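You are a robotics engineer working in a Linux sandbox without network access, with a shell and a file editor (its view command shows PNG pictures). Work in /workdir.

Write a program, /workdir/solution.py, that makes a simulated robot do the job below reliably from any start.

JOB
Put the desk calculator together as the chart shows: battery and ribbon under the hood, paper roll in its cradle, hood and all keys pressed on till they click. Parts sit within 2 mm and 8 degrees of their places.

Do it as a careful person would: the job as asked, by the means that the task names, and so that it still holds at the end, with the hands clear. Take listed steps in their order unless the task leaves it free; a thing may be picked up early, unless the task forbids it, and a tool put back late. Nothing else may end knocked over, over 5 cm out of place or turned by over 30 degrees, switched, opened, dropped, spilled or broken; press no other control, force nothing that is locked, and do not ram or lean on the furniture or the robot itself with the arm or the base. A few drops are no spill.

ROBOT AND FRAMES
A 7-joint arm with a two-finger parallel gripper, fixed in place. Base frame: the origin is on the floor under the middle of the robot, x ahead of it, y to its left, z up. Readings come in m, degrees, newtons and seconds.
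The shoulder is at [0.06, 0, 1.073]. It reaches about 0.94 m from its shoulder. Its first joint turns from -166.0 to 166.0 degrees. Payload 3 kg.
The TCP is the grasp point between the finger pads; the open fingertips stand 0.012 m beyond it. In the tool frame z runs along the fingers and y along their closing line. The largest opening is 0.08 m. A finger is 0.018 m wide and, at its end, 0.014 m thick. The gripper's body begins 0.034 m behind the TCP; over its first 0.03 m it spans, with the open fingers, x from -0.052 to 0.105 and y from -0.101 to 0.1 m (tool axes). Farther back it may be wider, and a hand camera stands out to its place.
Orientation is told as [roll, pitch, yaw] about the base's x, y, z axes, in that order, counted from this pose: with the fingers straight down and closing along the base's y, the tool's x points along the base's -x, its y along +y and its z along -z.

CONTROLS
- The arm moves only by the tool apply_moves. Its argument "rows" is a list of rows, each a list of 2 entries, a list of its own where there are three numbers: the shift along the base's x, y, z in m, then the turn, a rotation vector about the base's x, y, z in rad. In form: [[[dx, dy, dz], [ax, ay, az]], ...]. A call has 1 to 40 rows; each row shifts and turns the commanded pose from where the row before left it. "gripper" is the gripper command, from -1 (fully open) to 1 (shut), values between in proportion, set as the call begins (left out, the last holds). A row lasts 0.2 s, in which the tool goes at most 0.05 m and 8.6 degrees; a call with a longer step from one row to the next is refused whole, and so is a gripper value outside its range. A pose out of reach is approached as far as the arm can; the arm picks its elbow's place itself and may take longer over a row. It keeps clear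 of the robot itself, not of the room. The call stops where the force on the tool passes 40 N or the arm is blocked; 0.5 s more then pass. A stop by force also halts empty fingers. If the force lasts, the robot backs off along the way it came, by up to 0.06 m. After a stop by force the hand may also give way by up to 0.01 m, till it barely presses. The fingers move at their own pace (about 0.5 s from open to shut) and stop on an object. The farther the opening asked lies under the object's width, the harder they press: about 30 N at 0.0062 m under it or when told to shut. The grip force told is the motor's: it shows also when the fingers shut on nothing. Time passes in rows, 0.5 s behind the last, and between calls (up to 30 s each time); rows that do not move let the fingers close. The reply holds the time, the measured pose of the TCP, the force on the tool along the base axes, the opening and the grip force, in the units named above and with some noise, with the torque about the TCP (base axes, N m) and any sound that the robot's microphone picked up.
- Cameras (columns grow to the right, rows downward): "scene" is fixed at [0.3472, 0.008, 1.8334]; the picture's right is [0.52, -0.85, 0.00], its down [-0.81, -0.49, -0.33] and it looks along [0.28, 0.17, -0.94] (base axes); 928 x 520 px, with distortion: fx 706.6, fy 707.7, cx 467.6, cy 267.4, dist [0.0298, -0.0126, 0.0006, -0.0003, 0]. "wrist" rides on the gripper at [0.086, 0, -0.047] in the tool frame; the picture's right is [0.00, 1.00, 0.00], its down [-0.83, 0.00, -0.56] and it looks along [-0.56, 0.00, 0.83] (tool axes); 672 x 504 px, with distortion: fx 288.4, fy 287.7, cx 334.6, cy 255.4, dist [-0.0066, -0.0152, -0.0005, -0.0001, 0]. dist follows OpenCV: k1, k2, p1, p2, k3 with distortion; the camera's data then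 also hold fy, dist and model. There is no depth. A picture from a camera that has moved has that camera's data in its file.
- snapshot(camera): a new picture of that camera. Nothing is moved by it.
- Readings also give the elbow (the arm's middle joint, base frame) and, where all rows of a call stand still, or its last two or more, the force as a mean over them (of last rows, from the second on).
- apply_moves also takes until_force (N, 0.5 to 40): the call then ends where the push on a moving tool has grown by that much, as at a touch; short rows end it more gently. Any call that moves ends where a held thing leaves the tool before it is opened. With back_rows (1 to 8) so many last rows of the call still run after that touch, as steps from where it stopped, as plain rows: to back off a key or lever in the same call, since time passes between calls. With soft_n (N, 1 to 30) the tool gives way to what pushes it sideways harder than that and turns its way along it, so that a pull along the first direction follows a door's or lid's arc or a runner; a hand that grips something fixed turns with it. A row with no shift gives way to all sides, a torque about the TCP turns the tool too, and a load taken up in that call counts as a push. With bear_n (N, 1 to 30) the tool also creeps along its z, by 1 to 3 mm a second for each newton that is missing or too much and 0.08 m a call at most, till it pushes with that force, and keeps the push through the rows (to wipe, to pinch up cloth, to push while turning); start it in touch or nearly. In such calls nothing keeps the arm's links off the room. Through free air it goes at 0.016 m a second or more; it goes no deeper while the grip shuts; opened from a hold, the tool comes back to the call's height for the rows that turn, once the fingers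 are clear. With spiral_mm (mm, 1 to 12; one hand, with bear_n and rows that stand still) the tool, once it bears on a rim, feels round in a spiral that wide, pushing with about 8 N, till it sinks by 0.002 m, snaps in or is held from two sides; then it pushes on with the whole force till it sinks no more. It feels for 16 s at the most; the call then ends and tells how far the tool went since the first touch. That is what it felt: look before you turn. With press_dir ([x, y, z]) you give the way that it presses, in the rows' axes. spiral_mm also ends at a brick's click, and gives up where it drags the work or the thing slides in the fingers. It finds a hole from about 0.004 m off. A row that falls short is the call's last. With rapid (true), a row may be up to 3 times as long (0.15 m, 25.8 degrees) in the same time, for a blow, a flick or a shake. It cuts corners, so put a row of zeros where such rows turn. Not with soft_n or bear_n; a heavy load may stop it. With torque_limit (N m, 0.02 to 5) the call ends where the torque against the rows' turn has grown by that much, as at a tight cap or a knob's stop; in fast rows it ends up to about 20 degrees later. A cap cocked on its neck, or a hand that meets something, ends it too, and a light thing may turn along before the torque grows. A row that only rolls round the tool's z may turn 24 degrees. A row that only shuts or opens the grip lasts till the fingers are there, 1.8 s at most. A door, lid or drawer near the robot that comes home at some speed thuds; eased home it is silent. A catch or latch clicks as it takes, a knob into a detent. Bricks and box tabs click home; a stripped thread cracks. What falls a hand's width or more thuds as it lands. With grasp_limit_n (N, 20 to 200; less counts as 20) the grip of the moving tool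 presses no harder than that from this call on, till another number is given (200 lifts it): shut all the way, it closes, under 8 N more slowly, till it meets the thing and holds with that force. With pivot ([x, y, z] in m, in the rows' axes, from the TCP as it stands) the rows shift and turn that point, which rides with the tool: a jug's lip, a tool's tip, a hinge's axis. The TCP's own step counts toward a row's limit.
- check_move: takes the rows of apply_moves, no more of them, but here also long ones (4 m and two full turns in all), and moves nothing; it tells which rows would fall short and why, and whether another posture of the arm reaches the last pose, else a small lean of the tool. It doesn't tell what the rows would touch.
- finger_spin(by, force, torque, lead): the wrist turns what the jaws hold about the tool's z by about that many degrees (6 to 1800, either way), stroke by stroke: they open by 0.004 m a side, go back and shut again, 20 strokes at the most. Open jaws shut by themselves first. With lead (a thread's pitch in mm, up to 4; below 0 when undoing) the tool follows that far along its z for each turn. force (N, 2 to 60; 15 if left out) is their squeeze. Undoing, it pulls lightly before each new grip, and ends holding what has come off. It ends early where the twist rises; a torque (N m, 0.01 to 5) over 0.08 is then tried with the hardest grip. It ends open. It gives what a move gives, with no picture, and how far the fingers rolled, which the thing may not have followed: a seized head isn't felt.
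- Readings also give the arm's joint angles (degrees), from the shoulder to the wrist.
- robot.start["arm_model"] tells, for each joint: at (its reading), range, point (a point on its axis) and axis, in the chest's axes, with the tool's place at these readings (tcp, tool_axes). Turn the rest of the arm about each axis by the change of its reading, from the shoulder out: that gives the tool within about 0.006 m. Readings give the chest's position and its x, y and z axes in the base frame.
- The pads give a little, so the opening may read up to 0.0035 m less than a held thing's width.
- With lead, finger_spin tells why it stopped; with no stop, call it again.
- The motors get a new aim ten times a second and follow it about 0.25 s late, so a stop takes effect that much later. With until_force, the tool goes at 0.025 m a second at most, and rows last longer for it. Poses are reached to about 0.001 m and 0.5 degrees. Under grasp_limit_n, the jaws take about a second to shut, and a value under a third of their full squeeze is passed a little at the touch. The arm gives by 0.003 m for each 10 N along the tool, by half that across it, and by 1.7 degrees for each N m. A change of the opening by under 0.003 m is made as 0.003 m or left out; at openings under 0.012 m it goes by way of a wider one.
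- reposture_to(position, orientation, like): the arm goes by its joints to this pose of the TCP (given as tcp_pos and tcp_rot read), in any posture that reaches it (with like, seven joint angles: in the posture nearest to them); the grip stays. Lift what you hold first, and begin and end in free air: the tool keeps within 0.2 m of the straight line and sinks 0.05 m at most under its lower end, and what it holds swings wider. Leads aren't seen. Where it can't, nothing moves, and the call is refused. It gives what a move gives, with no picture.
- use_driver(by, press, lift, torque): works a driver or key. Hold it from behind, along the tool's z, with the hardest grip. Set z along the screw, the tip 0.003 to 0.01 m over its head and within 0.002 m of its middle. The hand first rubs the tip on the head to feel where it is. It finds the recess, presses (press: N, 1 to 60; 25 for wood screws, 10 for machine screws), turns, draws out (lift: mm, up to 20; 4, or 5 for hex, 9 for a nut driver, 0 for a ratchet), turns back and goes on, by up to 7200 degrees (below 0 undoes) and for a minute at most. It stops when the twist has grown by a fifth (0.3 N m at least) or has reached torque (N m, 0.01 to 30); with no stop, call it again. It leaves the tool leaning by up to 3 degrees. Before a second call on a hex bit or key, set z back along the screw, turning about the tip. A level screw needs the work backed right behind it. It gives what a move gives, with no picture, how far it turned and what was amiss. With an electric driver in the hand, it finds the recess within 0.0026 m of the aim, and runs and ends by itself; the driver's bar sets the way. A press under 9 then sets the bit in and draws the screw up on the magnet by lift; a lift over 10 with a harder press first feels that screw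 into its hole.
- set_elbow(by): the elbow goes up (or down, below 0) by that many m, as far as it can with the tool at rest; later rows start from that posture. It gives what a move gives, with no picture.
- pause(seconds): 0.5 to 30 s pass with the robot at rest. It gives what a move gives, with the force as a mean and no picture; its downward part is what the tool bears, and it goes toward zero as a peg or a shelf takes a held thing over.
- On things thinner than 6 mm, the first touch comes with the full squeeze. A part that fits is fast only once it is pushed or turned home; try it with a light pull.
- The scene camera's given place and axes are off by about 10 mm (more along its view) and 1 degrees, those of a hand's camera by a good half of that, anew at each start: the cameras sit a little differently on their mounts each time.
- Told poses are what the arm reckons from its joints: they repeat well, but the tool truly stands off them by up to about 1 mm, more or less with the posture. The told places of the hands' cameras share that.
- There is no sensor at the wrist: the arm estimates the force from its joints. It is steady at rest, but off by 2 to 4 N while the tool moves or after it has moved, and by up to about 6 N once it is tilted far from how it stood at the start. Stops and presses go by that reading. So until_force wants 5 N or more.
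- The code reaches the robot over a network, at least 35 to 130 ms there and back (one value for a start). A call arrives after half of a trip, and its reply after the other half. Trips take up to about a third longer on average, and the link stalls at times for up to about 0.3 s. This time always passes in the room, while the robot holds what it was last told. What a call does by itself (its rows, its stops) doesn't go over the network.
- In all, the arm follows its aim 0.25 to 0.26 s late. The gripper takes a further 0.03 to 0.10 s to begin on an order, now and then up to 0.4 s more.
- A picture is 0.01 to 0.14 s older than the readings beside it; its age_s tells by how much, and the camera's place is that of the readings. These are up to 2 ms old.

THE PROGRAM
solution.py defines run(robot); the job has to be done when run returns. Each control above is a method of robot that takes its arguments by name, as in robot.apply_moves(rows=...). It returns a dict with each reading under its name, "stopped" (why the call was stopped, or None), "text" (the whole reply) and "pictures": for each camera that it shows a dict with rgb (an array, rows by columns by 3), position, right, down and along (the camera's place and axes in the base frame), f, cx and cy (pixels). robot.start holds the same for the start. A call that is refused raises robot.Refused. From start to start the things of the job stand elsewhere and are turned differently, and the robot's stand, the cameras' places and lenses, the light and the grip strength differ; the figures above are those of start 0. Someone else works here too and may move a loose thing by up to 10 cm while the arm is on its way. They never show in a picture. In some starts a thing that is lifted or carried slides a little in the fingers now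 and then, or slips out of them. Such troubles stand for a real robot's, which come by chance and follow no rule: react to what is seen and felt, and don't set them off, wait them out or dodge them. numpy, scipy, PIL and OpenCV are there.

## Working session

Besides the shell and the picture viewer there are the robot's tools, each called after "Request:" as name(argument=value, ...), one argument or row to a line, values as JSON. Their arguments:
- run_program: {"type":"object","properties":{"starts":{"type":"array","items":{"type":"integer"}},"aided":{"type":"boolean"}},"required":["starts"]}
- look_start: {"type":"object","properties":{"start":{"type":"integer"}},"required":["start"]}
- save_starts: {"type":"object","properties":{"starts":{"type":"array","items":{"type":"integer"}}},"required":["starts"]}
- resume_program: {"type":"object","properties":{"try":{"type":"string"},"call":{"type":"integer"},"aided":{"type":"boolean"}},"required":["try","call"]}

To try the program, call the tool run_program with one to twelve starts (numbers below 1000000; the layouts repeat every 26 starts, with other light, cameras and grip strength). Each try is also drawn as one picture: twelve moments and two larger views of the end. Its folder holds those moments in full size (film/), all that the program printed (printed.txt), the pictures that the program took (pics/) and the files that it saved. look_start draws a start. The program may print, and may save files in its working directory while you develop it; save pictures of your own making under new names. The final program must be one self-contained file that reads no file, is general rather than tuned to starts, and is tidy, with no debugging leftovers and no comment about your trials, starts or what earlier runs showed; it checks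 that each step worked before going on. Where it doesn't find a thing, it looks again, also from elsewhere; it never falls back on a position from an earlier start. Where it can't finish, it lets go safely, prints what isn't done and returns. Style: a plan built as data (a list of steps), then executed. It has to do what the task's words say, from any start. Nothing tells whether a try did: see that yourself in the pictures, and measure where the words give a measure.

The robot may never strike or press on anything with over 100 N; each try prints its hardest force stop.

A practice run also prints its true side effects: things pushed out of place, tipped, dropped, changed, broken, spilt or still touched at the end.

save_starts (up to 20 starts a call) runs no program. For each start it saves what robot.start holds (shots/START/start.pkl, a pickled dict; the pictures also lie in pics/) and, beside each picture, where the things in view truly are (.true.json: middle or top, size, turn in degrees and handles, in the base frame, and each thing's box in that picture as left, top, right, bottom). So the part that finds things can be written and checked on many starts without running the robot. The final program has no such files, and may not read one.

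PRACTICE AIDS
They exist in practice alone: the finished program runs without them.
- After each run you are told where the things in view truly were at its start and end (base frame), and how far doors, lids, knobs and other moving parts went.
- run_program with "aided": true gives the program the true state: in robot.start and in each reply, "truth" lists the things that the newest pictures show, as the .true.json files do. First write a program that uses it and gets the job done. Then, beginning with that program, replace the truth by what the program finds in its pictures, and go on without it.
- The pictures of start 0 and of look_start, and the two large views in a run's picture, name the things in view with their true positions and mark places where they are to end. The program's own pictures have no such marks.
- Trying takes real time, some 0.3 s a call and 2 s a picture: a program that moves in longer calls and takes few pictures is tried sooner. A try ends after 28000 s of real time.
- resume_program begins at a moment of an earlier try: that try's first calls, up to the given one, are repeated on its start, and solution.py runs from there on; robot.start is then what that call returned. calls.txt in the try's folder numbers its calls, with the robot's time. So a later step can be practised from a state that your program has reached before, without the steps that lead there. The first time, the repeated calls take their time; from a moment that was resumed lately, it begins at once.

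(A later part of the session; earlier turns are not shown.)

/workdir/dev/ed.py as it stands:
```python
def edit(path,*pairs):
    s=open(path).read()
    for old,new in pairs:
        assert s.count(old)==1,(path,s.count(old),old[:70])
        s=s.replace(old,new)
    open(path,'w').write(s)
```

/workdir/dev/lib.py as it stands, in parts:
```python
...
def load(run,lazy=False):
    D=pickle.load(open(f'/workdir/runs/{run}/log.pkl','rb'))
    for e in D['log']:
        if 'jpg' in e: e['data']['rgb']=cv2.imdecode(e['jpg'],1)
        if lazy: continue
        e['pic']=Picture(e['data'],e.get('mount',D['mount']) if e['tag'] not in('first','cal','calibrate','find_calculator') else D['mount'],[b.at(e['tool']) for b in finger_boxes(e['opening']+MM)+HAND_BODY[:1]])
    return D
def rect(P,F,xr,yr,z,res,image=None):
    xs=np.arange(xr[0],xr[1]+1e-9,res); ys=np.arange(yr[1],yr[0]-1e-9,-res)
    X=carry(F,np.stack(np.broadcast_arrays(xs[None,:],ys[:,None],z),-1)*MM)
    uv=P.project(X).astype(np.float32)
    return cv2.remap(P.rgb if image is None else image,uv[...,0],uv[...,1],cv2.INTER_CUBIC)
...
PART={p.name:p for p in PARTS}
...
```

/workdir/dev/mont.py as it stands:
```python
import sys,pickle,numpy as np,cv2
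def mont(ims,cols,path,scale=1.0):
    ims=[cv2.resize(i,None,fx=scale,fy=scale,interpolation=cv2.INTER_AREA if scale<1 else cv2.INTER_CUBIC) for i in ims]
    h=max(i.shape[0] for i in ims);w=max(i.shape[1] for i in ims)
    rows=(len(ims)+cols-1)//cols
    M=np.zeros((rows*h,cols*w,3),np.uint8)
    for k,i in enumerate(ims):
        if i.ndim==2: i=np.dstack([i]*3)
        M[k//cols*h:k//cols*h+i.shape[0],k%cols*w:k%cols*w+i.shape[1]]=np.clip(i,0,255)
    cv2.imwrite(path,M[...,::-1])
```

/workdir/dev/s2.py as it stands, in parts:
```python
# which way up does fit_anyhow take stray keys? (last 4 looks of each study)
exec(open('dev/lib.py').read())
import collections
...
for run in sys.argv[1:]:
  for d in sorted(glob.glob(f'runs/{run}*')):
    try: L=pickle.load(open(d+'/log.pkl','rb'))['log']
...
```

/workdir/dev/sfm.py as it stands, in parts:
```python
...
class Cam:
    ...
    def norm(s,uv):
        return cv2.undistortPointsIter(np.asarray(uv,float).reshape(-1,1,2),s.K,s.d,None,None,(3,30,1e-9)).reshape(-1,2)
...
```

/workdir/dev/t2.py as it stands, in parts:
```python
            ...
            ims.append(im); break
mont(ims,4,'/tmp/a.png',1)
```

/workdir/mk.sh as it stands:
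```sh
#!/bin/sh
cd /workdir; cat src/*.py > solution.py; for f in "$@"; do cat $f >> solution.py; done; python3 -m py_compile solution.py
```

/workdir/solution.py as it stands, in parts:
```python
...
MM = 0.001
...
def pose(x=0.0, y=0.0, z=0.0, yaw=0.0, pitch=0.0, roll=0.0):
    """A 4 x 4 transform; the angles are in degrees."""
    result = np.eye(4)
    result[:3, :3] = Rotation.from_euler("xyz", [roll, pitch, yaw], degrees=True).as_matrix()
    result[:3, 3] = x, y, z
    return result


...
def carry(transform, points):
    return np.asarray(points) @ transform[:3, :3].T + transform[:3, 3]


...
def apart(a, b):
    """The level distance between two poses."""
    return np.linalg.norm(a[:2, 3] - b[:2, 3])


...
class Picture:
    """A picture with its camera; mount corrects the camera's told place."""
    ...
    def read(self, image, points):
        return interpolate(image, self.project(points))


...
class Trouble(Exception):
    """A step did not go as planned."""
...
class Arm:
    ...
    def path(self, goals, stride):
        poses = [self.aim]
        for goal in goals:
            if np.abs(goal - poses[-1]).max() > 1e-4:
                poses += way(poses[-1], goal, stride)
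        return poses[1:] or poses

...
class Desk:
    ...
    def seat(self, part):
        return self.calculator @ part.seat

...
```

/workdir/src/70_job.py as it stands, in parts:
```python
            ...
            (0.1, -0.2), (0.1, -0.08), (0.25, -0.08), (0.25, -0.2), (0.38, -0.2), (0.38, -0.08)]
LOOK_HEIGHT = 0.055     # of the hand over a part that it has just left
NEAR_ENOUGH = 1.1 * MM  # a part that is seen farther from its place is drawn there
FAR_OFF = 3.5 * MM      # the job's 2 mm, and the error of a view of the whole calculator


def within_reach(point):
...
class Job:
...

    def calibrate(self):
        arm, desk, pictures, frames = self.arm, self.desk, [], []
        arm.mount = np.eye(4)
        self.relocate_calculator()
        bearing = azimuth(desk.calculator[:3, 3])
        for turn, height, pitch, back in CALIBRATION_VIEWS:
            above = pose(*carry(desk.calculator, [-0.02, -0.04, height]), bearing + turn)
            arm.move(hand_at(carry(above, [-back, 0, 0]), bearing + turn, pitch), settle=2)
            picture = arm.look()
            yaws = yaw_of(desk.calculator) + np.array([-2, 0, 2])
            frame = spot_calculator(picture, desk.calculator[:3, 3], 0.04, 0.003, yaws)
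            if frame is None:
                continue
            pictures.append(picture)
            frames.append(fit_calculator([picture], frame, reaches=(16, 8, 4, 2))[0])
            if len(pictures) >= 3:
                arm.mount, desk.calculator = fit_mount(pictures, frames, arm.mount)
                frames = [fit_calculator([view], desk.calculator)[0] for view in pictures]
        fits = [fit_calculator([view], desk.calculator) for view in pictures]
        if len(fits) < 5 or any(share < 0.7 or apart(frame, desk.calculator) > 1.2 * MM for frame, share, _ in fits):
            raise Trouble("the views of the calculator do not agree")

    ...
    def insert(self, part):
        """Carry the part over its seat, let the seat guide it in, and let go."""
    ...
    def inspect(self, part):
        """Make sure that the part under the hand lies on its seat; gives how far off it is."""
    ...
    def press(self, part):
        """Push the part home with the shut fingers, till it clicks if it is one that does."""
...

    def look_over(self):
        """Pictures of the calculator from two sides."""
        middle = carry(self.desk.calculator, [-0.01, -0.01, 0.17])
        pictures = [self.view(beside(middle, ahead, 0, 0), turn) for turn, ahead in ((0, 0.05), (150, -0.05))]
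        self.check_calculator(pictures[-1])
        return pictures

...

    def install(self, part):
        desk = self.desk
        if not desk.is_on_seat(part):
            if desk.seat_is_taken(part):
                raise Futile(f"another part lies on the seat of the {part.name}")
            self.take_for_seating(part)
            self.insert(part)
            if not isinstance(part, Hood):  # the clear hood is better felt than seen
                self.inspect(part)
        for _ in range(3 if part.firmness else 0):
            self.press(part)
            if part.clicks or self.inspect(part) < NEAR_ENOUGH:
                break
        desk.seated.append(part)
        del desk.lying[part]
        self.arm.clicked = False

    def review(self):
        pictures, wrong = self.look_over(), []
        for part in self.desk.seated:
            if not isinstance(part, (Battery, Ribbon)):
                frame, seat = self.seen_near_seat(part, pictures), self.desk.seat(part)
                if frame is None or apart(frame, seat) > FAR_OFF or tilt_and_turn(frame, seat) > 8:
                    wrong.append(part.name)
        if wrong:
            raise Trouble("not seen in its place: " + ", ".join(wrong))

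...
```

```bash
cd /workdir; cat > /tmp/e5.py <<'EOF'
import sys; sys.path.insert(0,'dev')
from ed import edit
edit('src/70_job.py',
('''LOOK_HEIGHT = 0.055     # of the hand over a part that it has just left
NEAR_ENOUGH = 1.1 * MM  # a part that is seen farther from its place is drawn there
FAR_OFF = 3.5 * MM      # the job's 2 mm, and the error of a view of the whole calculator
''','''LOOK_HEIGHT = 0.055     # of the hand over a part that it has just left
TOLERANCE = 2 * MM      # how far from its place the job lets a part be
NEAR_ENOUGH = 0.9 * MM  # a part that is seen farther from its place is drawn there
VIEW_ERROR = 1.5 * MM   # of a part's place in a view of the whole calculator
'''),
('''apart(frame, seat) > FAR_OFF or''','''apart(frame, seat) > TOLERANCE + VIEW_ERROR or'''),
('''        for _ in range(3 if part.firmness else 0):
            self.press(part)
            if part.clicks or self.inspect(part) < NEAR_ENOUGH:
                break
''','''        if part.clicks:
            self.press(part)
        elif part.firmness:
            self.bed_in(part)
'''),
('''    def look_over(self):
''','''    def bed_in(self, part):
        """Press down a part that has play in its seat, till it is seen in the middle of that."""
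        for allowed in (NEAR_ENOUGH, NEAR_ENOUGH, TOLERANCE):
            self.press(part)
            if self.inspect(part) < allowed:
                return
        raise Trouble(f"the {part.name} stays off the middle of its seat")

    def look_over(self):
'''),
('''    def install(self, part):
''','''    def install(self, part):
        """Bring a part to its seat, unless it lies there already, and make it fast."""
'''),
('''    def review(self):
''','''    def review(self):
        """Make sure that the parts which the hood does not cover are still seen in their places."""
'''),
('''    def calibrate(self):
''','''    def calibrate(self):
        """Tell from several views of the calculator how the hand's camera really sits."""
'''))
EOF
python3 /tmp/e5.py; ./mk.sh; awk 'length>120{print FILENAME": "FNR": "length}' solution.py; grep -n "truth\|pickle\|open(\|time\.\|start [0-9]\|TODO\|debug" solution.py; python3 - <<'EOF'
import ast,re,collections
src=open('/workdir/solution.py').read(); t=ast.parse(src)
names=[n.name for n in ast.walk(t) if isinstance(n,(ast.FunctionDef,ast.ClassDef))]
names+=[x.id for n in t.body if isinstance(n,ast.Assign) for tt in n.targets for x in ast.walk(tt) if isinstance(x,ast.Name)]
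names+=[a.asname or a.name for n in t.body if isinstance(n,(ast.Import,ast.ImportFrom)) for a in n.names]
print('unused:',[n for n in set(names) if len(re.findall(r'\b'+n+r'\b',src))<2])
EOF
cp solution.py /tmp/final_v1.py; md5sum solution.py
```

```text
unused: []
f65869d93985727b9df1b39a75929a56  solution.py
```

Request:
run_program(
  starts=[100,101,102,103,104,105],
)

```text
start 100: the program ran to its end; ended at 856 s after 523 calls; force stops 0; side effects: none; picture: runs/034_start100/film.png
truly, at the start (base frame, m): desk calculator middle [0.615, 0.318, 0.813], turned -45.0 degrees; block battery middle [0.837, 0.195, 0.789], turned -118.0 degrees; ribbon cassette middle [0.78, 0.035, 0.789], turned -113.0 degrees; calculator paper roll middle [0.452, 0.588, 0.802], turned 136.0 degrees; seven keycap middle [0.394, 0.536, 0.787], turned -3.0 degrees; eight keycap middle [0.769, 0.153, 0.787], turned 107.0 degrees; nine keycap middle [0.492, 0.465, 0.787], turned -40.0 degrees; clear keycap middle [0.568, 0.478, 0.787], turned -155.0 degrees; four keycap middle [0.602, 0.149, 0.787], turned 41.0 degrees; five keycap middle [0.482, 0.391, 0.787], turned -86.0 degrees; six keycap middle [0.693, 0.197, 0.787], turned -74.0 degrees; subtotal keycap middle [0.782, 0.267, 0.787], turned 133.0 degrees; one keycap middle [0.36, 0.492, 0.787], turned -16.0 degrees; two keycap middle [0.649, 0.138, 0.787], turned 5.0 degrees; three keycap middle [0.453, 0.487, 0.787], turned -59.0 degrees; add keycap middle [0.44, 0.421, 0.787], turned -15.0 degrees
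truly, at the end (base frame, m): desk calculator middle [0.615, 0.318, 0.813], turned -45.0 degrees; block battery middle [0.616, 0.225, 0.825], turned -45.0 degrees; ribbon cassette middle [0.653, 0.263, 0.825], turned -45.0 degrees; calculator paper roll middle [0.709, 0.318, 0.842], turned -45.0 degrees; seven keycap middle [0.561, 0.377, 0.828], turned -45.0 degrees; eight keycap middle [0.581, 0.357, 0.828], turned -45.0 degrees; nine keycap middle [0.6, 0.337, 0.828], turned -45.0 degrees; clear keycap middle [0.62, 0.318, 0.828], turned -45.0 degrees; four keycap middle [0.541, 0.357, 0.828], turned -45.0 degrees; five keycap middle [0.561, 0.337, 0.828], turned -45.0 degrees; six keycap middle [0.581, 0.318, 0.828], turned -45.0 degrees; subtotal keycap middle [0.6, 0.298, 0.828], turned -45.0 degrees; one keycap middle [0.521, 0.337, 0.828], turned -45.0 degrees; two keycap middle [0.541, 0.318, 0.828], turned -47.0 degrees; three keycap middle [0.561, 0.298, 0.828], turned -45.0 degrees; add keycap middle [0.571, 0.268, 0.828], turned -45.0 degrees
fit the ST: the fingers missed the ST
The calculator is put together.

start 101: the program ran to its end; ended at 858 s after 503 calls; force stops 0; side effects: none; picture: runs/034_start101/film.png
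truly, at the start (base frame, m): desk calculator middle [0.31, 0.56, 0.813], turned 0.0 degrees; block battery middle [0.61, 0.438, 0.789], turned 61.0 degrees; ribbon cassette middle [0.501, 0.635, 0.789], turned -75.0 degrees; calculator paper roll middle [0.01, 0.636, 0.802], turned -169.0 degrees; seven keycap middle [0.045, 0.559, 0.787], turned -157.0 degrees; eight keycap middle [0.677, 0.652, 0.787], turned 0.0 degrees; nine keycap middle [-0.038, 0.568, 0.787], turned -33.0 degrees; clear keycap middle [0.003, 0.582, 0.787], turned 180.0 degrees; four keycap middle [0.773, 0.501, 0.787], turned -177.0 degrees; five keycap middle [0.176, 0.447, 0.787], turned -14.0 degrees; six keycap middle [0.522, 0.496, 0.787], turned -129.0 degrees; subtotal keycap middle [0.453, 0.581, 0.787], turned -143.0 degrees; one keycap middle [0.122, 0.66, 0.787], turned 155.0 degrees; two keycap middle [0.728, 0.594, 0.787], turned 54.0 degrees; three keycap middle [0.161, 0.601, 0.787], turned 151.0 degrees; add keycap middle [0.034, 0.502, 0.787], turned 120.0 degrees
truly, at the end (base frame, m): desk calculator middle [0.31, 0.56, 0.813], turned 0.0 degrees; block battery middle [0.376, 0.495, 0.825], turned 1.0 degrees; ribbon cassette middle [0.376, 0.547, 0.825], turned 0.0 degrees; calculator paper roll middle [0.376, 0.626, 0.842], turned 180.0 degrees; seven keycap middle [0.23, 0.563, 0.828], turned 0.0 degrees; eight keycap middle [0.258, 0.563, 0.828], turned 0.0 degrees; nine keycap middle [0.286, 0.563, 0.828], turned 0.0 degrees; clear keycap middle [0.314, 0.563, 0.828], turned 1.0 degrees; four keycap middle [0.23, 0.535, 0.828], turned 1.0 degrees; five keycap middle [0.258, 0.535, 0.828], turned 0.0 degrees; six keycap middle [0.286, 0.535, 0.828], turned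 -1.0 degrees; subtotal keycap middle [0.314, 0.535, 0.828], turned 0.0 degrees; one keycap middle [0.23, 0.507, 0.828], turned 0.0 degrees; two keycap middle [0.258, 0.507, 0.828], turned 0.0 degrees; three keycap middle [0.286, 0.507, 0.828], turned -1.0 degrees; add keycap middle [0.314, 0.493, 0.828], turned 0.0 degrees
fit the 0: a move was stopped: stopped in row 10: the held thing left the tool; the commanded pose is now the measured one
The calculator is put together.

start 102: the program ran to its end; ended at 701 s after 426 calls; force stops 0; side effects: none; picture: runs/034_start102/film.png
truly, at the start (base frame, m): desk calculator middle [0.403, 0.46, 0.813], turned -45.0 degrees; block battery middle [0.493, 0.242, 0.789], turned 118.0 degrees; ribbon cassette middle [0.667, 0.321, 0.789], turned -44.0 degrees; calculator paper roll middle [0.113, 0.685, 0.802], turned -15.0 degrees; seven keycap middle [0.325, 0.656, 0.787], turned -19.0 degrees; eight keycap middle [0.424, 0.284, 0.787], turned 13.0 degrees; nine keycap middle [0.257, 0.606, 0.787], turned 45.0 degrees; clear keycap middle [0.211, 0.644, 0.787], turned 170.0 degrees; four keycap middle [0.715, 0.252, 0.787], turned 52.0 degrees; five keycap middle [0.276, 0.53, 0.787], turned -56.0 degrees; six keycap middle [0.558, 0.35, 0.787], turned 56.0 degrees; subtotal keycap middle [0.51, 0.183, 0.787], turned 100.0 degrees; one keycap middle [0.274, 0.723, 0.787], turned 162.0 degrees; two keycap middle [0.531, 0.385, 0.787], turned -20.0 degrees; three keycap middle [0.239, 0.492, 0.787], turned 94.0 degrees; add keycap middle [0.193, 0.731, 0.787], turned -1.0 degrees
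truly, at the end (base frame, m): desk calculator middle [0.403, 0.459, 0.813], turned -45.0 degrees; block battery middle [0.404, 0.367, 0.825], turned -45.0 degrees; ribbon cassette middle [0.44, 0.404, 0.825], turned -46.0 degrees; calculator paper roll middle [0.496, 0.46, 0.842], turned 135.0 degrees; seven keycap middle [0.348, 0.518, 0.828], turned -45.0 degrees; eight keycap middle [0.368, 0.498, 0.828], turned -45.0 degrees; nine keycap middle [0.388, 0.478, 0.828], turned -45.0 degrees; clear keycap middle [0.408, 0.459, 0.828], turned -45.0 degrees; four keycap middle [0.329, 0.498, 0.828], turned -45.0 degrees; five keycap middle [0.348, 0.478, 0.828], turned -45.0 degrees; six keycap middle [0.368, 0.459, 0.828], turned -46.0 degrees; subtotal keycap middle [0.388, 0.439, 0.828], turned -45.0 degrees; one keycap middle [0.309, 0.478, 0.828], turned -45.0 degrees; two keycap middle [0.329, 0.458, 0.828], turned -46.0 degrees; three keycap middle [0.349, 0.439, 0.828], turned -44.0 degrees; add keycap middle [0.359, 0.409, 0.828], turned -44.0 degrees
The calculator is put together.

start 103: the program ran to its end; ended at 838 s after 497 calls; force stops 0; side effects: none; picture: runs/034_start103/film.png
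truly, at the start (base frame, m): desk calculator middle [0.26, 0.61, 0.813], turned 0.0 degrees; block battery middle [0.531, 0.539, 0.789], turned 14.0 degrees; ribbon cassette middle [0.584, 0.71, 0.789], turned -147.0 degrees; calculator paper roll middle [-0.108, 0.598, 0.802], turned 28.0 degrees; seven keycap middle [0.063, 0.622, 0.787], turned -56.0 degrees; eight keycap middle [0.72, 0.594, 0.787], turned -31.0 degrees; nine keycap middle [0.004, 0.693, 0.787], turned -158.0 degrees; clear keycap middle [0.059, 0.54, 0.787], turned -146.0 degrees; four keycap middle [0.45, 0.562, 0.787], turned 115.0 degrees; five keycap middle [0.107, 0.571, 0.787], turned 169.0 degrees; six keycap middle [0.117, 0.652, 0.787], turned 173.0 degrees; subtotal keycap middle [0.481, 0.605, 0.787], turned 174.0 degrees; one keycap middle [0.438, 0.619, 0.787], turned 151.0 degrees; two keycap middle [0.398, 0.569, 0.787], turned 66.0 degrees; three keycap middle [-0.066, 0.684, 0.787], turned 16.0 degrees; add keycap middle [-0.089, 0.517, 0.787], turned 46.0 degrees
truly, at the end (base frame, m): desk calculator middle [0.26, 0.61, 0.813], turned 0.0 degrees; block battery middle [0.325, 0.545, 0.825], turned 0.0 degrees; ribbon cassette middle [0.326, 0.597, 0.825], turned -1.0 degrees; calculator paper roll middle [0.326, 0.676, 0.842], turned 0.0 degrees; seven keycap middle [0.18, 0.613, 0.828], turned 0.0 degrees; eight keycap middle [0.208, 0.613, 0.828], turned 0.0 degrees; nine keycap middle [0.236, 0.613, 0.828], turned 0.0 degrees; clear keycap middle [0.264, 0.613, 0.828], turned 0.0 degrees; four keycap middle [0.18, 0.585, 0.828], turned 0.0 degrees; five keycap middle [0.208, 0.585, 0.828], turned -1.0 degrees; six keycap middle [0.236, 0.585, 0.828], turned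 0.0 degrees; subtotal keycap middle [0.264, 0.585, 0.828], turned 1.0 degrees; one keycap middle [0.18, 0.557, 0.828], turned 0.0 degrees; two keycap middle [0.208, 0.557, 0.828], turned 0.0 degrees; three keycap middle [0.236, 0.557, 0.828], turned 0.0 degrees; add keycap middle [0.264, 0.543, 0.828], turned -1.0 degrees
The calculator is put together.

start 104: the program ran to its end; ended at 745 s after 470 calls; force stops 0; side effects: none; picture: runs/034_start104/film.png
truly, at the start (base frame, m): desk calculator middle [0.615, 0.247, 0.813], turned -45.0 degrees; block battery middle [0.913, -0.118, 0.789], turned 123.0 degrees; ribbon cassette middle [0.733, 0.138, 0.789], turned -75.0 degrees; calculator paper roll middle [0.365, 0.435, 0.802], turned -60.0 degrees; seven keycap middle [0.417, 0.492, 0.787], turned -141.0 degrees; eight keycap middle [0.742, 0.042, 0.787], turned 135.0 degrees; nine keycap middle [0.414, 0.363, 0.787], turned -60.0 degrees; clear keycap middle [0.492, 0.323, 0.787], turned 44.0 degrees; four keycap middle [0.952, -0.039, 0.787], turned 132.0 degrees; five keycap middle [0.412, 0.302, 0.787], turned -52.0 degrees; six keycap middle [0.8, 0.159, 0.787], turned 169.0 degrees; subtotal keycap middle [0.588, 0.092, 0.787], turned -8.0 degrees; one keycap middle [0.436, 0.534, 0.787], turned 5.0 degrees; two keycap middle [0.937, 0.015, 0.787], turned -134.0 degrees; three keycap middle [0.501, 0.404, 0.787], turned -5.0 degrees; add keycap middle [0.52, 0.447, 0.787], turned -146.0 degrees
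truly, at the end (base frame, m): desk calculator middle [0.615, 0.248, 0.813], turned -45.0 degrees; block battery middle [0.616, 0.155, 0.825], turned -45.0 degrees; ribbon cassette middle [0.653, 0.191, 0.825], turned -44.0 degrees; calculator paper roll middle [0.709, 0.247, 0.842], turned 135.0 degrees; seven keycap middle [0.561, 0.306, 0.828], turned -45.0 degrees; eight keycap middle [0.581, 0.286, 0.828], turned -45.0 degrees; nine keycap middle [0.6, 0.267, 0.828], turned -45.0 degrees; clear keycap middle [0.62, 0.247, 0.828], turned -45.0 degrees; four keycap middle [0.541, 0.286, 0.828], turned -45.0 degrees; five keycap middle [0.561, 0.267, 0.828], turned -45.0 degrees; six keycap middle [0.581, 0.247, 0.828], turned -45.0 degrees; subtotal keycap middle [0.6, 0.227, 0.828], turned -45.0 degrees; one keycap middle [0.521, 0.267, 0.828], turned -44.0 degrees; two keycap middle [0.541, 0.247, 0.828], turned -45.0 degrees; three keycap middle [0.561, 0.227, 0.828], turned -45.0 degrees; add keycap middle [0.571, 0.197, 0.828], turned -44.0 degrees
fit the ribbon: the fingers met something beside the ribbon
The calculator is put together.

start 105: the program ran to its end; ended at 771 s after 473 calls; force stops 0; side effects: none; picture: runs/034_start105/film.png
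truly, at the start (base frame, m): desk calculator middle [0.109, 0.673, 0.813], turned 87.0 degrees; block battery middle [0.533, 0.669, 0.789], turned 143.0 degrees; ribbon cassette middle [0.396, 0.692, 0.789], turned -5.0 degrees; calculator paper roll middle [-0.073, 0.743, 0.802], turned -4.0 degrees; seven keycap middle [0.27, 0.702, 0.787], turned -1.0 degrees; eight keycap middle [0.277, 0.639, 0.787], turned -125.0 degrees; nine keycap middle [0.096, 0.531, 0.787], turned 121.0 degrees; clear keycap middle [-0.086, 0.633, 0.787], turned -75.0 degrees; four keycap middle [0.283, 0.76, 0.787], turned 91.0 degrees; five keycap middle [-0.207, 0.56, 0.787], turned 44.0 degrees; six keycap middle [0.399, 0.554, 0.787], turned -50.0 degrees; subtotal keycap middle [0.345, 0.671, 0.787], turned -29.0 degrees; one keycap middle [0.234, 0.533, 0.787], turned -33.0 degrees; two keycap middle [0.415, 0.747, 0.787], turned 40.0 degrees; three keycap middle [-0.042, 0.617, 0.787], turned 119.0 degrees; add keycap middle [-0.201, 0.679, 0.787], turned -100.0 degrees
truly, at the end (base frame, m): desk calculator middle [0.109, 0.673, 0.813], turned 87.0 degrees; block battery middle [0.178, 0.735, 0.825], turned 87.0 degrees; ribbon cassette middle [0.126, 0.738, 0.825], turned 87.0 degrees; calculator paper roll middle [0.047, 0.743, 0.842], turned 87.0 degrees; seven keycap middle [0.102, 0.593, 0.828], turned 87.0 degrees; eight keycap middle [0.103, 0.621, 0.828], turned 87.0 degrees; nine keycap middle [0.105, 0.649, 0.828], turned 85.0 degrees; clear keycap middle [0.107, 0.677, 0.828], turned 87.0 degrees; four keycap middle [0.13, 0.592, 0.828], turned 87.0 degrees; five keycap middle [0.131, 0.62, 0.828], turned 87.0 degrees; six keycap middle [0.133, 0.648, 0.828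], turned 88.0 degrees; subtotal keycap middle [0.134, 0.676, 0.828], turned 87.0 degrees; one keycap middle [0.158, 0.59, 0.828], turned 87.0 degrees; two keycap middle [0.159, 0.618, 0.828], turned 87.0 degrees; three keycap middle [0.161, 0.646, 0.828], turned 87.0 degrees; add keycap middle [0.176, 0.673, 0.828], turned 87.0 degrees
The calculator is put together.
```

```bash
cd /workdir; ls runs/034_start100/pics | tail -6; ls runs/034_start100/film; cat > dev/e1.py <<'EOF'
# top views of the finished calculator from the last two wrist pictures, with measured offsets of every uncovered part
exec(open('dev/lib.py').read())
ims=[]
for run in sys.argv[1:]:
  for d in sorted(glob.glob(f'runs/{run}*')):
    fs=sorted(glob.glob(d+'/pics/*wrist.png'),key=lambda f:int(f.split('/')[-1].split('_')[0]))
    im=cv2.cvtColor(cv2.imread(fs[-2]),cv2.COLOR_BGR2RGB)[20:330,150:520].copy()
    cv2.putText(im,d[14:],(5,20),0,0.7,(0,255,0),2); ims.append(im)
mont(ims,3,'/tmp/a.png',1.3)
EOF
python3 dev/e1.py 034
```

```text
557_wrist.json
557_wrist.png
566_wrist.json
566_wrist.png
568_wrist.json
568_wrist.png
00_0s.png
01_21s.png
02_60s.png
03_121s.png
04_155s.png
05_196s.png
06_278s.png
07_345s.png
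08_431s.png
09_540s.png
10_745s.png
11_856s.png
```

View /tmp/a.png

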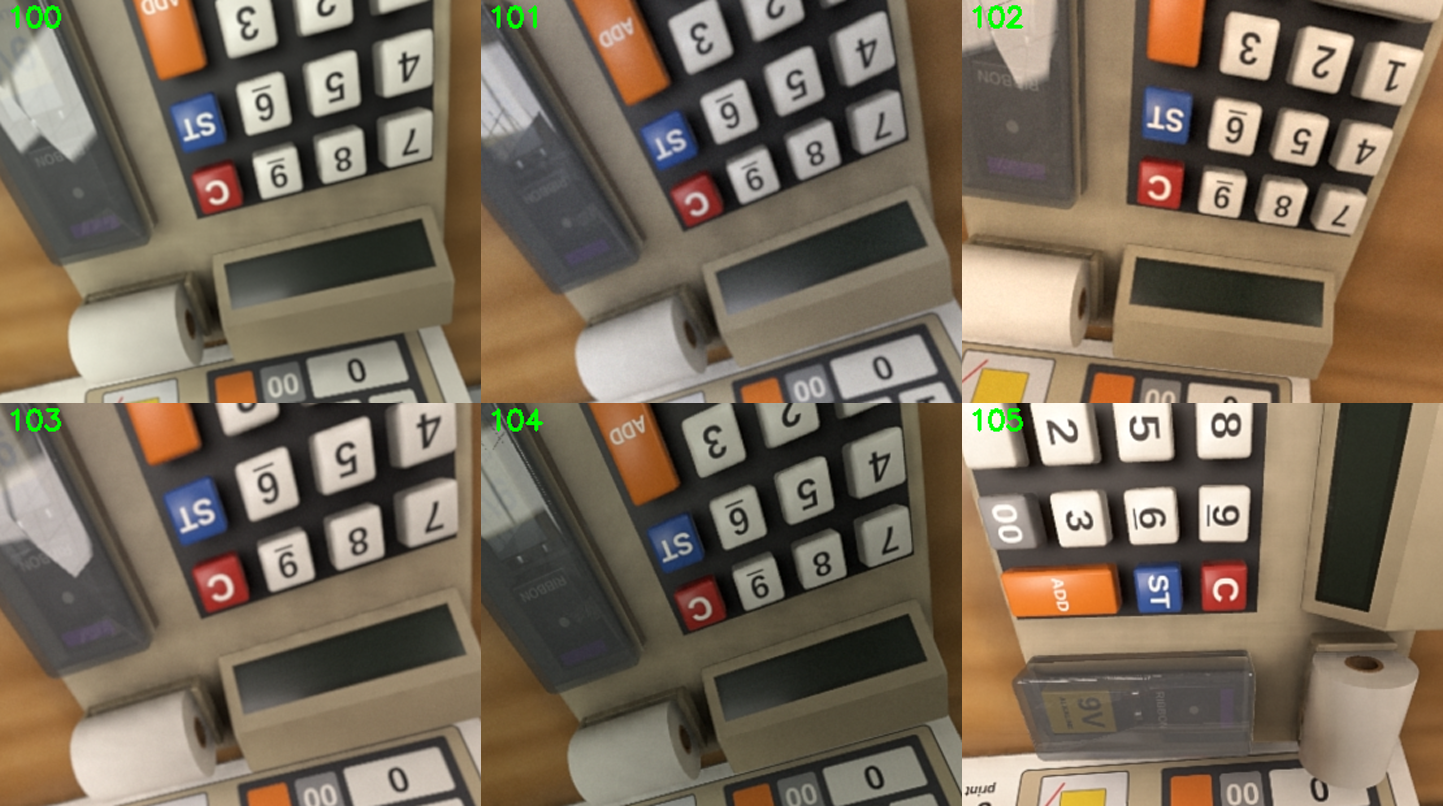

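View /workdir/runs/034_start101/film.png

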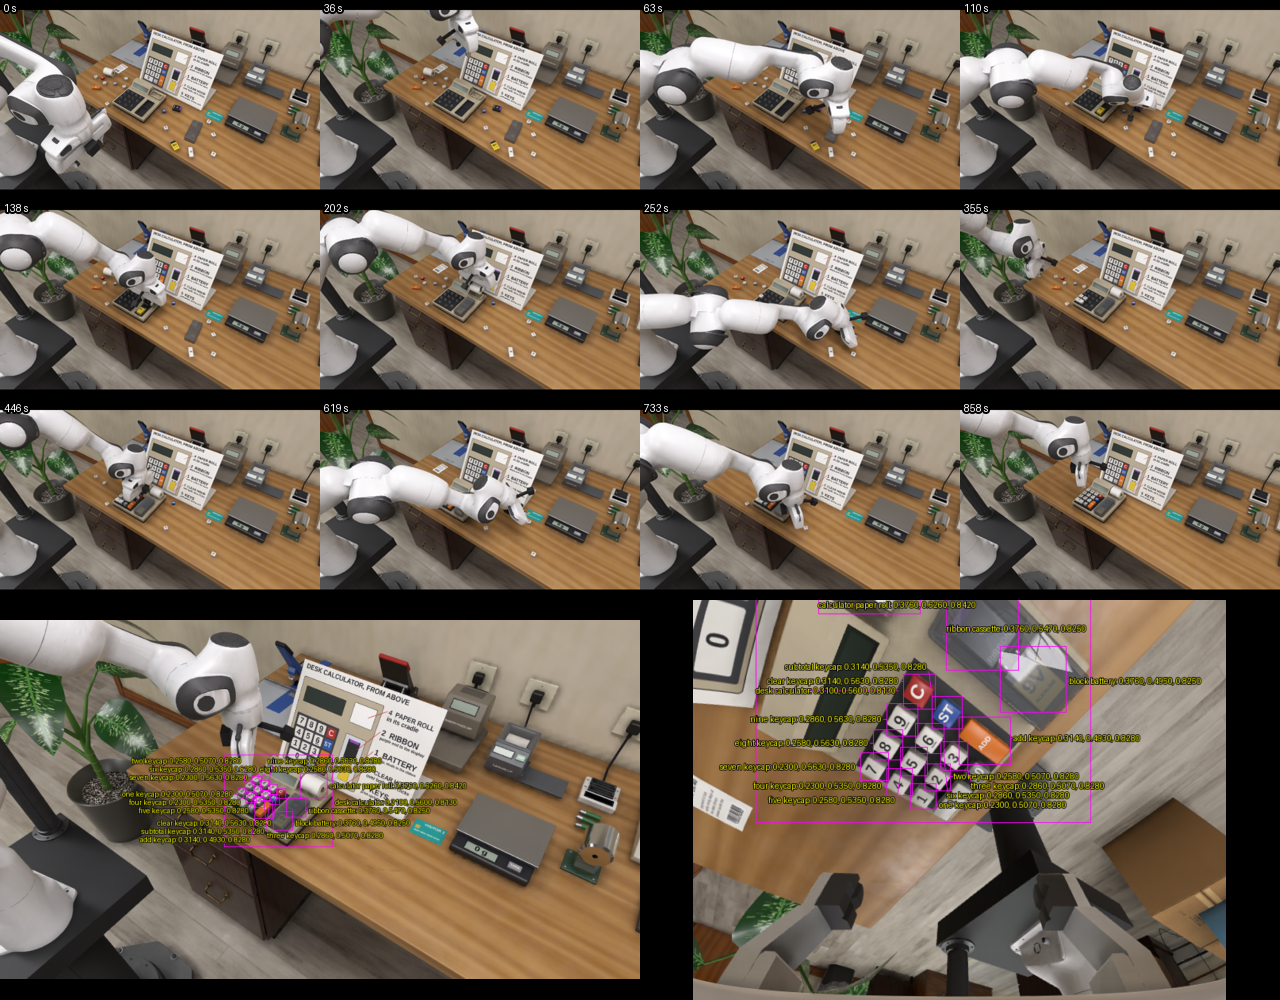

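Request:
run_program(
  starts=[106,107,108,109,110,111],
)

```text
start 106: the program ran to its end; ended at 727 s after 475 calls; force stops 1, the hardest at 40 N; side effects: none; picture: runs/035_start106/film.png
truly, at the start (base frame, m): desk calculator middle [0.583, 0.256, 0.813], turned 50.0 degrees; block battery middle [0.78, 0.213, 0.789], turned -35.0 degrees; ribbon cassette middle [0.687, 0.125, 0.789], turned 6.0 degrees; calculator paper roll middle [0.373, 0.423, 0.802], turned 31.0 degrees; seven keycap middle [0.294, 0.406, 0.787], turned -89.0 degrees; eight keycap middle [0.819, 0.005, 0.787], turned 27.0 degrees; nine keycap middle [0.461, 0.422, 0.787], turned -17.0 degrees; clear keycap middle [0.492, 0.491, 0.787], turned 139.0 degrees; four keycap middle [0.773, 0.097, 0.787], turned 96.0 degrees; five keycap middle [0.391, 0.309, 0.787], turned -179.0 degrees; six keycap middle [0.743, 0.058, 0.787], turned -165.0 degrees; subtotal keycap middle [0.692, 0.051, 0.787], turned -71.0 degrees; one keycap middle [0.398, 0.557, 0.787], turned -54.0 degrees; two keycap middle [0.912, 0.066, 0.787], turned 113.0 degrees; three keycap middle [0.44, 0.471, 0.787], turned 106.0 degrees; add keycap middle [0.327, 0.462, 0.787], turned -49.0 degrees
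truly, at the end (base frame, m): desk calculator middle [0.583, 0.256, 0.813], turned 50.0 degrees; block battery middle [0.676, 0.264, 0.825], turned 50.0 degrees; ribbon cassette middle [0.635, 0.298, 0.825], turned 50.0 degrees; calculator paper roll middle [0.575, 0.349, 0.842], turned 50.0 degrees; seven keycap middle [0.529, 0.197, 0.828], turned 50.0 degrees; eight keycap middle [0.547, 0.218, 0.828], turned 52.0 degrees; nine keycap middle [0.565, 0.24, 0.828], turned 49.0 degrees; clear keycap middle [0.583, 0.261, 0.828], turned 49.0 degrees; four keycap middle [0.55, 0.179, 0.828], turned 50.0 degrees; five keycap middle [0.568, 0.2, 0.828], turned 50.0 degrees; six keycap middle [0.586, 0.222, 0.828], turned 48.0 degrees; subtotal keycap middle [0.604, 0.243, 0.828], turned 50.0 degrees; one keycap middle [0.571, 0.161, 0.828], turned 49.0 degrees; two keycap middle [0.589, 0.182, 0.828], turned 49.0 degrees; three keycap middle [0.608, 0.203, 0.828], turned 50.0 degrees; add keycap middle [0.636, 0.216, 0.828], turned 51.0 degrees
The calculator is put together.

start 107: the program ran to its end; ended at 798 s after 491 calls; force stops 0; side effects: none; picture: runs/035_start107/film.png
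truly, at the start (base frame, m): desk calculator middle [0.544, 0.46, 0.813], turned -45.0 degrees; block battery middle [0.643, 0.247, 0.789], turned -180.0 degrees; ribbon cassette middle [0.81, 0.314, 0.789], turned -48.0 degrees; calculator paper roll middle [0.273, 0.711, 0.802], turned 152.0 degrees; seven keycap middle [0.415, 0.639, 0.787], turned -100.0 degrees; eight keycap middle [0.508, 0.622, 0.787], turned -96.0 degrees; nine keycap middle [0.34, 0.501, 0.787], turned -175.0 degrees; clear keycap middle [0.288, 0.57, 0.787], turned -133.0 degrees; four keycap middle [0.588, 0.291, 0.787], turned 104.0 degrees; five keycap middle [0.456, 0.687, 0.787], turned 97.0 degrees; six keycap middle [0.694, 0.359, 0.787], turned -151.0 degrees; subtotal keycap middle [0.749, 0.344, 0.787], turned -29.0 degrees; one keycap middle [0.501, 0.322, 0.787], turned -25.0 degrees; two keycap middle [0.885, 0.141, 0.787], turned 17.0 degrees; three keycap middle [0.349, 0.719, 0.787], turned -71.0 degrees; add keycap middle [0.404, 0.564, 0.787], turned -129.0 degrees
truly, at the end (base frame, m): desk calculator middle [0.544, 0.459, 0.813], turned -44.0 degrees; block battery middle [0.545, 0.367, 0.825], turned -45.0 degrees; ribbon cassette middle [0.581, 0.404, 0.825], turned -44.0 degrees; calculator paper roll middle [0.637, 0.46, 0.842], turned -44.0 degrees; seven keycap middle [0.489, 0.517, 0.828], turned -42.0 degrees; eight keycap middle [0.509, 0.497, 0.828], turned -44.0 degrees; nine keycap middle [0.529, 0.478, 0.828], turned -45.0 degrees; clear keycap middle [0.549, 0.458, 0.828], turned -45.0 degrees; four keycap middle [0.469, 0.497, 0.828], turned -44.0 degrees; five keycap middle [0.489, 0.477, 0.828], turned -47.0 degrees; six keycap middle [0.509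, 0.458, 0.828], turned -44.0 degrees; subtotal keycap middle [0.529, 0.438, 0.828], turned -45.0 degrees; one keycap middle [0.449, 0.477, 0.828], turned -45.0 degrees; two keycap middle [0.469, 0.457, 0.828], turned -44.0 degrees; three keycap middle [0.489, 0.438, 0.828], turned -44.0 degrees; add keycap middle [0.5, 0.408, 0.828], turned -44.0 degrees
The calculator is put together.

start 108: the program ran to its end; ended at 860 s after 514 calls; force stops 0; side effects: none; picture: runs/035_start108/film.png
truly, at the start (base frame, m): desk calculator middle [0.459, 0.547, 0.813], turned -50.0 degrees; block battery middle [0.67, 0.368, 0.789], turned 171.0 degrees; ribbon cassette middle [0.62, 0.489, 0.789], turned 152.0 degrees; calculator paper roll middle [0.233, 0.798, 0.802], turned -68.0 degrees; seven keycap middle [0.366, 0.698, 0.787], turned -107.0 degrees; eight keycap middle [0.658, 0.451, 0.787], turned 106.0 degrees; nine keycap middle [0.189, 0.754, 0.787], turned 48.0 degrees; clear keycap middle [0.317, 0.636, 0.787], turned -106.0 degrees; four keycap middle [0.594, 0.341, 0.787], turned 128.0 degrees; five keycap middle [0.328, 0.738, 0.787], turned -50.0 degrees; six keycap middle [0.547, 0.33, 0.787], turned 54.0 degrees; subtotal keycap middle [0.492, 0.377, 0.787], turned -31.0 degrees; one keycap middle [0.236, 0.657, 0.787], turned -79.0 degrees; two keycap middle [0.58, 0.428, 0.787], turned -144.0 degrees; three keycap middle [0.287, 0.661, 0.787], turned -48.0 degrees; add keycap middle [0.142, 0.697, 0.787], turned 41.0 degrees
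truly, at the end (base frame, m): desk calculator middle [0.459, 0.545, 0.813], turned -49.0 degrees; block battery middle [0.452, 0.454, 0.825], turned -50.0 degrees; ribbon cassette middle [0.491, 0.487, 0.825], turned -49.0 degrees; calculator paper roll middle [0.552, 0.539, 0.842], turned 131.0 degrees; seven keycap middle [0.409, 0.608, 0.828], turned -49.0 degrees; eight keycap middle [0.427, 0.587, 0.828], turned -49.0 degrees; nine keycap middle [0.445, 0.566, 0.828], turned -49.0 degrees; clear keycap middle [0.464, 0.544, 0.828], turned -50.0 degrees; four keycap middle [0.388, 0.59, 0.828], turned -50.0 degrees; five keycap middle [0.406, 0.569, 0.828], turned -49.0 degrees; six keycap middle [0.424, 0.547, 0.828], turned -49.0 degrees; subtotal keycap middle [0.442, 0.526, 0.828], turned -50.0 degrees; one keycap middle [0.367, 0.572, 0.828], turned -50.0 degrees; two keycap middle [0.385, 0.55, 0.828], turned -48.0 degrees; three keycap middle [0.403, 0.529, 0.828], turned -49.0 degrees; add keycap middle [0.411, 0.499, 0.828], turned -50.0 degrees
fit the roll: the roll slid in the fingers
The calculator is put together.

start 109: the program ran to its end; ended at 816 s after 474 calls; force stops 0; side effects: none; picture: runs/035_start109/film.png
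truly, at the start (base frame, m): desk calculator middle [0.651, 0.212, 0.813], turned -45.0 degrees; block battery middle [0.802, -0.005, 0.789], turned -50.0 degrees; ribbon cassette middle [0.904, 0.048, 0.789], turned 104.0 degrees; calculator paper roll middle [0.341, 0.419, 0.802], turned 51.0 degrees; seven keycap middle [0.442, 0.373, 0.787], turned 47.0 degrees; eight keycap middle [0.562, 0.312, 0.787], turned 45.0 degrees; nine keycap middle [0.417, 0.333, 0.787], turned -150.0 degrees; clear keycap middle [0.557, 0.456, 0.787], turned -2.0 degrees; four keycap middle [0.833, 0.065, 0.787], turned 3.0 degrees; five keycap middle [0.478, 0.342, 0.787], turned -55.0 degrees; six keycap middle [0.735, -0.022, 0.787], turned -100.0 degrees; subtotal keycap middle [0.806, 0.109, 0.787], turned 25.0 degrees; one keycap middle [0.391, 0.374, 0.787], turned 119.0 degrees; two keycap middle [0.824, 0.17, 0.787], turned 76.0 degrees; three keycap middle [0.515, 0.413, 0.787], turned -170.0 degrees; add keycap middle [0.488, 0.273, 0.787], turned 28.0 degrees
truly, at the end (base frame, m): desk calculator middle [0.649, 0.21, 0.813], turned -46.0 degrees; block battery middle [0.648, 0.118, 0.825], turned -46.0 degrees; ribbon cassette middle [0.685, 0.153, 0.825], turned -46.0 degrees; calculator paper roll middle [0.742, 0.209, 0.842], turned -46.0 degrees; seven keycap middle [0.595, 0.269, 0.828], turned -46.0 degrees; eight keycap middle [0.615, 0.249, 0.828], turned -45.0 degrees; nine keycap middle [0.634, 0.229, 0.828], turned -46.0 degrees; clear keycap middle [0.654, 0.209, 0.828], turned -46.0 degrees; four keycap middle [0.575, 0.25, 0.828], turned -46.0 degrees; five keycap middle [0.595, 0.23, 0.828], turned -46.0 degrees; six keycap middle [0.614, 0.21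, 0.828], turned -46.0 degrees; subtotal keycap middle [0.634, 0.19, 0.828], turned -46.0 degrees; one keycap middle [0.555, 0.23, 0.828], turned -46.0 degrees; two keycap middle [0.575, 0.21, 0.828], turned -45.0 degrees; three keycap middle [0.594, 0.19, 0.828], turned -47.0 degrees; add keycap middle [0.604, 0.16, 0.828], turned -47.0 degrees
fit the 2: the fingers missed the 2
The calculator is put together.

start 110: the program ran to its end; ended at 755 s after 430 calls; force stops 0; side effects: none; picture: runs/035_start110/film.png
truly, at the start (base frame, m): desk calculator middle [0.332, 0.389, 0.813], turned -45.0 degrees; block battery middle [0.491, 0.177, 0.789], turned 67.0 degrees; ribbon cassette middle [0.417, 0.267, 0.789], turned -122.0 degrees; calculator paper roll middle [0.147, 0.505, 0.802], turned 53.0 degrees; seven keycap middle [0.015, 0.553, 0.787], turned 165.0 degrees; eight keycap middle [0.519, 0.281, 0.787], turned -117.0 degrees; nine keycap middle [0.263, 0.524, 0.787], turned -84.0 degrees; clear keycap middle [0.088, 0.656, 0.787], turned 120.0 degrees; four keycap middle [0.533, 0.033, 0.787], turned -32.0 degrees; five keycap middle [0.177, 0.425, 0.787], turned -37.0 degrees; six keycap middle [0.586, 0.265, 0.787], turned 66.0 degrees; subtotal keycap middle [0.414, 0.16, 0.787], turned -154.0 degrees; one keycap middle [0.213, 0.636, 0.787], turned 117.0 degrees; two keycap middle [0.348, 0.215, 0.787], turned 62.0 degrees; three keycap middle [0.258, 0.596, 0.787], turned 58.0 degrees; add keycap middle [0.107, 0.577, 0.787], turned 105.0 degrees
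truly, at the end (base frame, m): desk calculator middle [0.332, 0.389, 0.813], turned -45.0 degrees; block battery middle [0.333, 0.297, 0.825], turned -45.0 degrees; ribbon cassette middle [0.37, 0.334, 0.825], turned -45.0 degrees; calculator paper roll middle [0.426, 0.389, 0.842], turned -45.0 degrees; seven keycap middle [0.278, 0.448, 0.828], turned -45.0 degrees; eight keycap middle [0.298, 0.428, 0.828], turned -45.0 degrees; nine keycap middle [0.318, 0.408, 0.828], turned -45.0 degrees; clear keycap middle [0.337, 0.388, 0.828], turned -45.0 degrees; four keycap middle [0.258, 0.428, 0.828], turned -45.0 degrees; five keycap middle [0.278, 0.408, 0.828], turned -45.0 degrees; six keycap middle [0.298, 0.388, 0.828], turned -45.0 degrees; subtotal keycap middle [0.318, 0.369, 0.828], turned -45.0 degrees; one keycap middle [0.238, 0.408, 0.828], turned -45.0 degrees; two keycap middle [0.258, 0.388, 0.828], turned -44.0 degrees; three keycap middle [0.278, 0.369, 0.828], turned -45.0 degrees; add keycap middle [0.288, 0.339, 0.828], turned -45.0 degrees
The calculator is put together.

start 111: the program ran to its end; ended at 754 s after 472 calls; force stops 0; side effects: none; picture: runs/035_start111/film.png
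truly, at the start (base frame, m): desk calculator middle [0.615, 0.247, 0.813], turned -45.0 degrees; block battery middle [0.694, 0.031, 0.789], turned 72.0 degrees; ribbon cassette middle [0.79, 0.079, 0.789], turned -17.0 degrees; calculator paper roll middle [0.337, 0.49, 0.802], turned 112.0 degrees; seven keycap middle [0.434, 0.545, 0.787], turned -173.0 degrees; eight keycap middle [0.804, -0.032, 0.787], turned 109.0 degrees; nine keycap middle [0.445, 0.497, 0.787], turned -144.0 degrees; clear keycap middle [0.436, 0.319, 0.787], turned 44.0 degrees; four keycap middle [0.881, 0.09, 0.787], turned 174.0 degrees; five keycap middle [0.538, 0.376, 0.787], turned 18.0 degrees; six keycap middle [0.752, -0.056, 0.787], turned -82.0 degrees; subtotal keycap middle [0.693, 0.107, 0.787], turned -78.0 degrees; one keycap middle [0.37, 0.333, 0.787], turned 20.0 degrees; two keycap middle [0.757, 0.181, 0.787], turned -29.0 degrees; three keycap middle [0.48, 0.303, 0.787], turned 160.0 degrees; add keycap middle [0.564, 0.412, 0.787], turned 60.0 degrees
truly, at the end (base frame, m): desk calculator middle [0.615, 0.248, 0.813], turned -45.0 degrees; block battery middle [0.615, 0.155, 0.825], turned -45.0 degrees; ribbon cassette middle [0.653, 0.192, 0.825], turned -45.0 degrees; calculator paper roll middle [0.709, 0.247, 0.842], turned -45.0 degrees; seven keycap middle [0.561, 0.306, 0.828], turned -45.0 degrees; eight keycap middle [0.58, 0.287, 0.828], turned -45.0 degrees; nine keycap middle [0.6, 0.267, 0.828], turned -45.0 degrees; clear keycap middle [0.62, 0.247, 0.828], turned -46.0 degrees; four keycap middle [0.541, 0.287, 0.828], turned -45.0 degrees; five keycap middle [0.561, 0.267, 0.828], turned -43.0 degrees; six keycap middle [0.58, 0.247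, 0.828], turned -45.0 degrees; subtotal keycap middle [0.6, 0.227, 0.828], turned -44.0 degrees; one keycap middle [0.521, 0.267, 0.828], turned -45.0 degrees; two keycap middle [0.541, 0.247, 0.828], turned -46.0 degrees; three keycap middle [0.561, 0.227, 0.828], turned -43.0 degrees; add keycap middle [0.57, 0.197, 0.828], turned -45.0 degrees
The calculator is put together.
```

```bash
cd /workdir; cat > dev/e2.py <<'EOF'
exec(open('dev/lib.py').read())
# start: calc yaw, battery, ribbon, roll, keys 7, C, 1, ADD, 5 (true end places, mm)
T={100:(-45,616,225,653,263,709,318,561,377,620,318,521,337,571,268,561,337),
101:(0,376,495,376,547,376,626,230,563,314,563,230,507,314,493,258,535),
102:(-45,404,367,440,404,496,460,348,518,408,459,309,478,359,409,348,478),
103:(0,325,545,326,597,326,676,180,613,264,613,180,557,264,543,208,585),
104:(-45,616,155,653,191,709,247,561,306,620,247,521,267,571,197,561,267),
105:(87,178,735,126,738,47,743,102,593,107,677,158,590,176,673,131,620),
106:(50,676,264,635,298,575,349,529,197,583,261,571,161,636,216,568,200),
107:(-44,545,367,581,404,637,460,489,517,549,458,449,477,500,408,489,477),
108:(-49,452,454,491,487,552,539,409,608,464,544,367,572,411,499,406,569),
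109:(-46,648,118,685,153,742,209,595,269,654,209,555,230,604,160,595,230),
110:(-45,333,297,370,334,426,389,278,448,337,388,238,408,288,339,278,408),
111:(-45,615,155,653,192,709,247,561,306,620,247,521,267,570,197,561,267)}
ims=[]
for s,t in T.items():
    P=np.array(t[1:]).reshape(-1,2)*MM; K=np.array([PART[n].seat[:3,3] for n in ('7','C','1','ADD','5')])
    F=lambda q:pose(q[0],q[1],0.78,q[2])
    C=F(least_squares(lambda q:np.r_[(carry(F(q),K)[:,:2]-P[3:]).ravel()*1e3,(q[2]-t[0])],[*P[-1],t[0]]).x)
    off=carry(inv(C),np.c_[P[:3],np.zeros(3)])[:,:2]*1e3-[(65,-65),(65,-13),(65,66)]
    d=glob.glob(f'runs/03[45]_start{s}')[0]
    fs=sorted(glob.glob(d+'/pics/*wrist.png'),key=lambda f:int(f.split('/')[-1].split('_')[0]))
    j=json.load(open(fs[-1][:-3]+'json')); j['rgb']=cv2.cvtColor(cv2.imread(fs[-1]),cv2.COLOR_BGR2RGB); pic=Picture(j)
    im=np.clip(rect(pic,C,(-112,112),(-118,100),55,0.7),0,255).astype(np.uint8).copy()
    cv2.putText(im,str(s),(5,20),0,0.7,(0,255,0),2); ims.append(im)
    print(s,'battery/ribbon/roll off by',np.linalg.norm(off,axis=1).round(1),'mm')
mont(ims,4,'/tmp/a.png',1)
EOF
python3 dev/e2.py; md5sum solution.py runs/035_start111/solution.py runs/034_start100/solution.py
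```

```text
100 battery/ribbon/roll off by [0.8 0.4 0.7] mm
101 battery/ribbon/roll off by [0. 0. 0.] mm
102 battery/ribbon/roll off by [0.4 0.9 0.4] mm
103 battery/ribbon/roll off by [1. 0. 0.] mm
104 battery/ribbon/roll off by [0.  0.8 0.7] mm
105 battery/ribbon/roll off by [0.3 0.2 0.6] mm
106 battery/ribbon/roll off by [1.3 0.1 0.3] mm
107 battery/ribbon/roll off by [1.  1.1 0.2] mm
108 battery/ribbon/roll off by [1.1 1.2 0.5] mm
109 battery/ribbon/roll off by [1.  1.  0.4] mm
110 battery/ribbon/roll off by [0.6 0.9 0.4] mm
111 battery/ribbon/roll off by [0.4 0.9 0.6] mm
f65869d93985727b9df1b39a75929a56  solution.py
f65869d93985727b9df1b39a75929a56  runs/035_start111/solution.py
f65869d93985727b9df1b39a75929a56  runs/034_start100/solution.py
```

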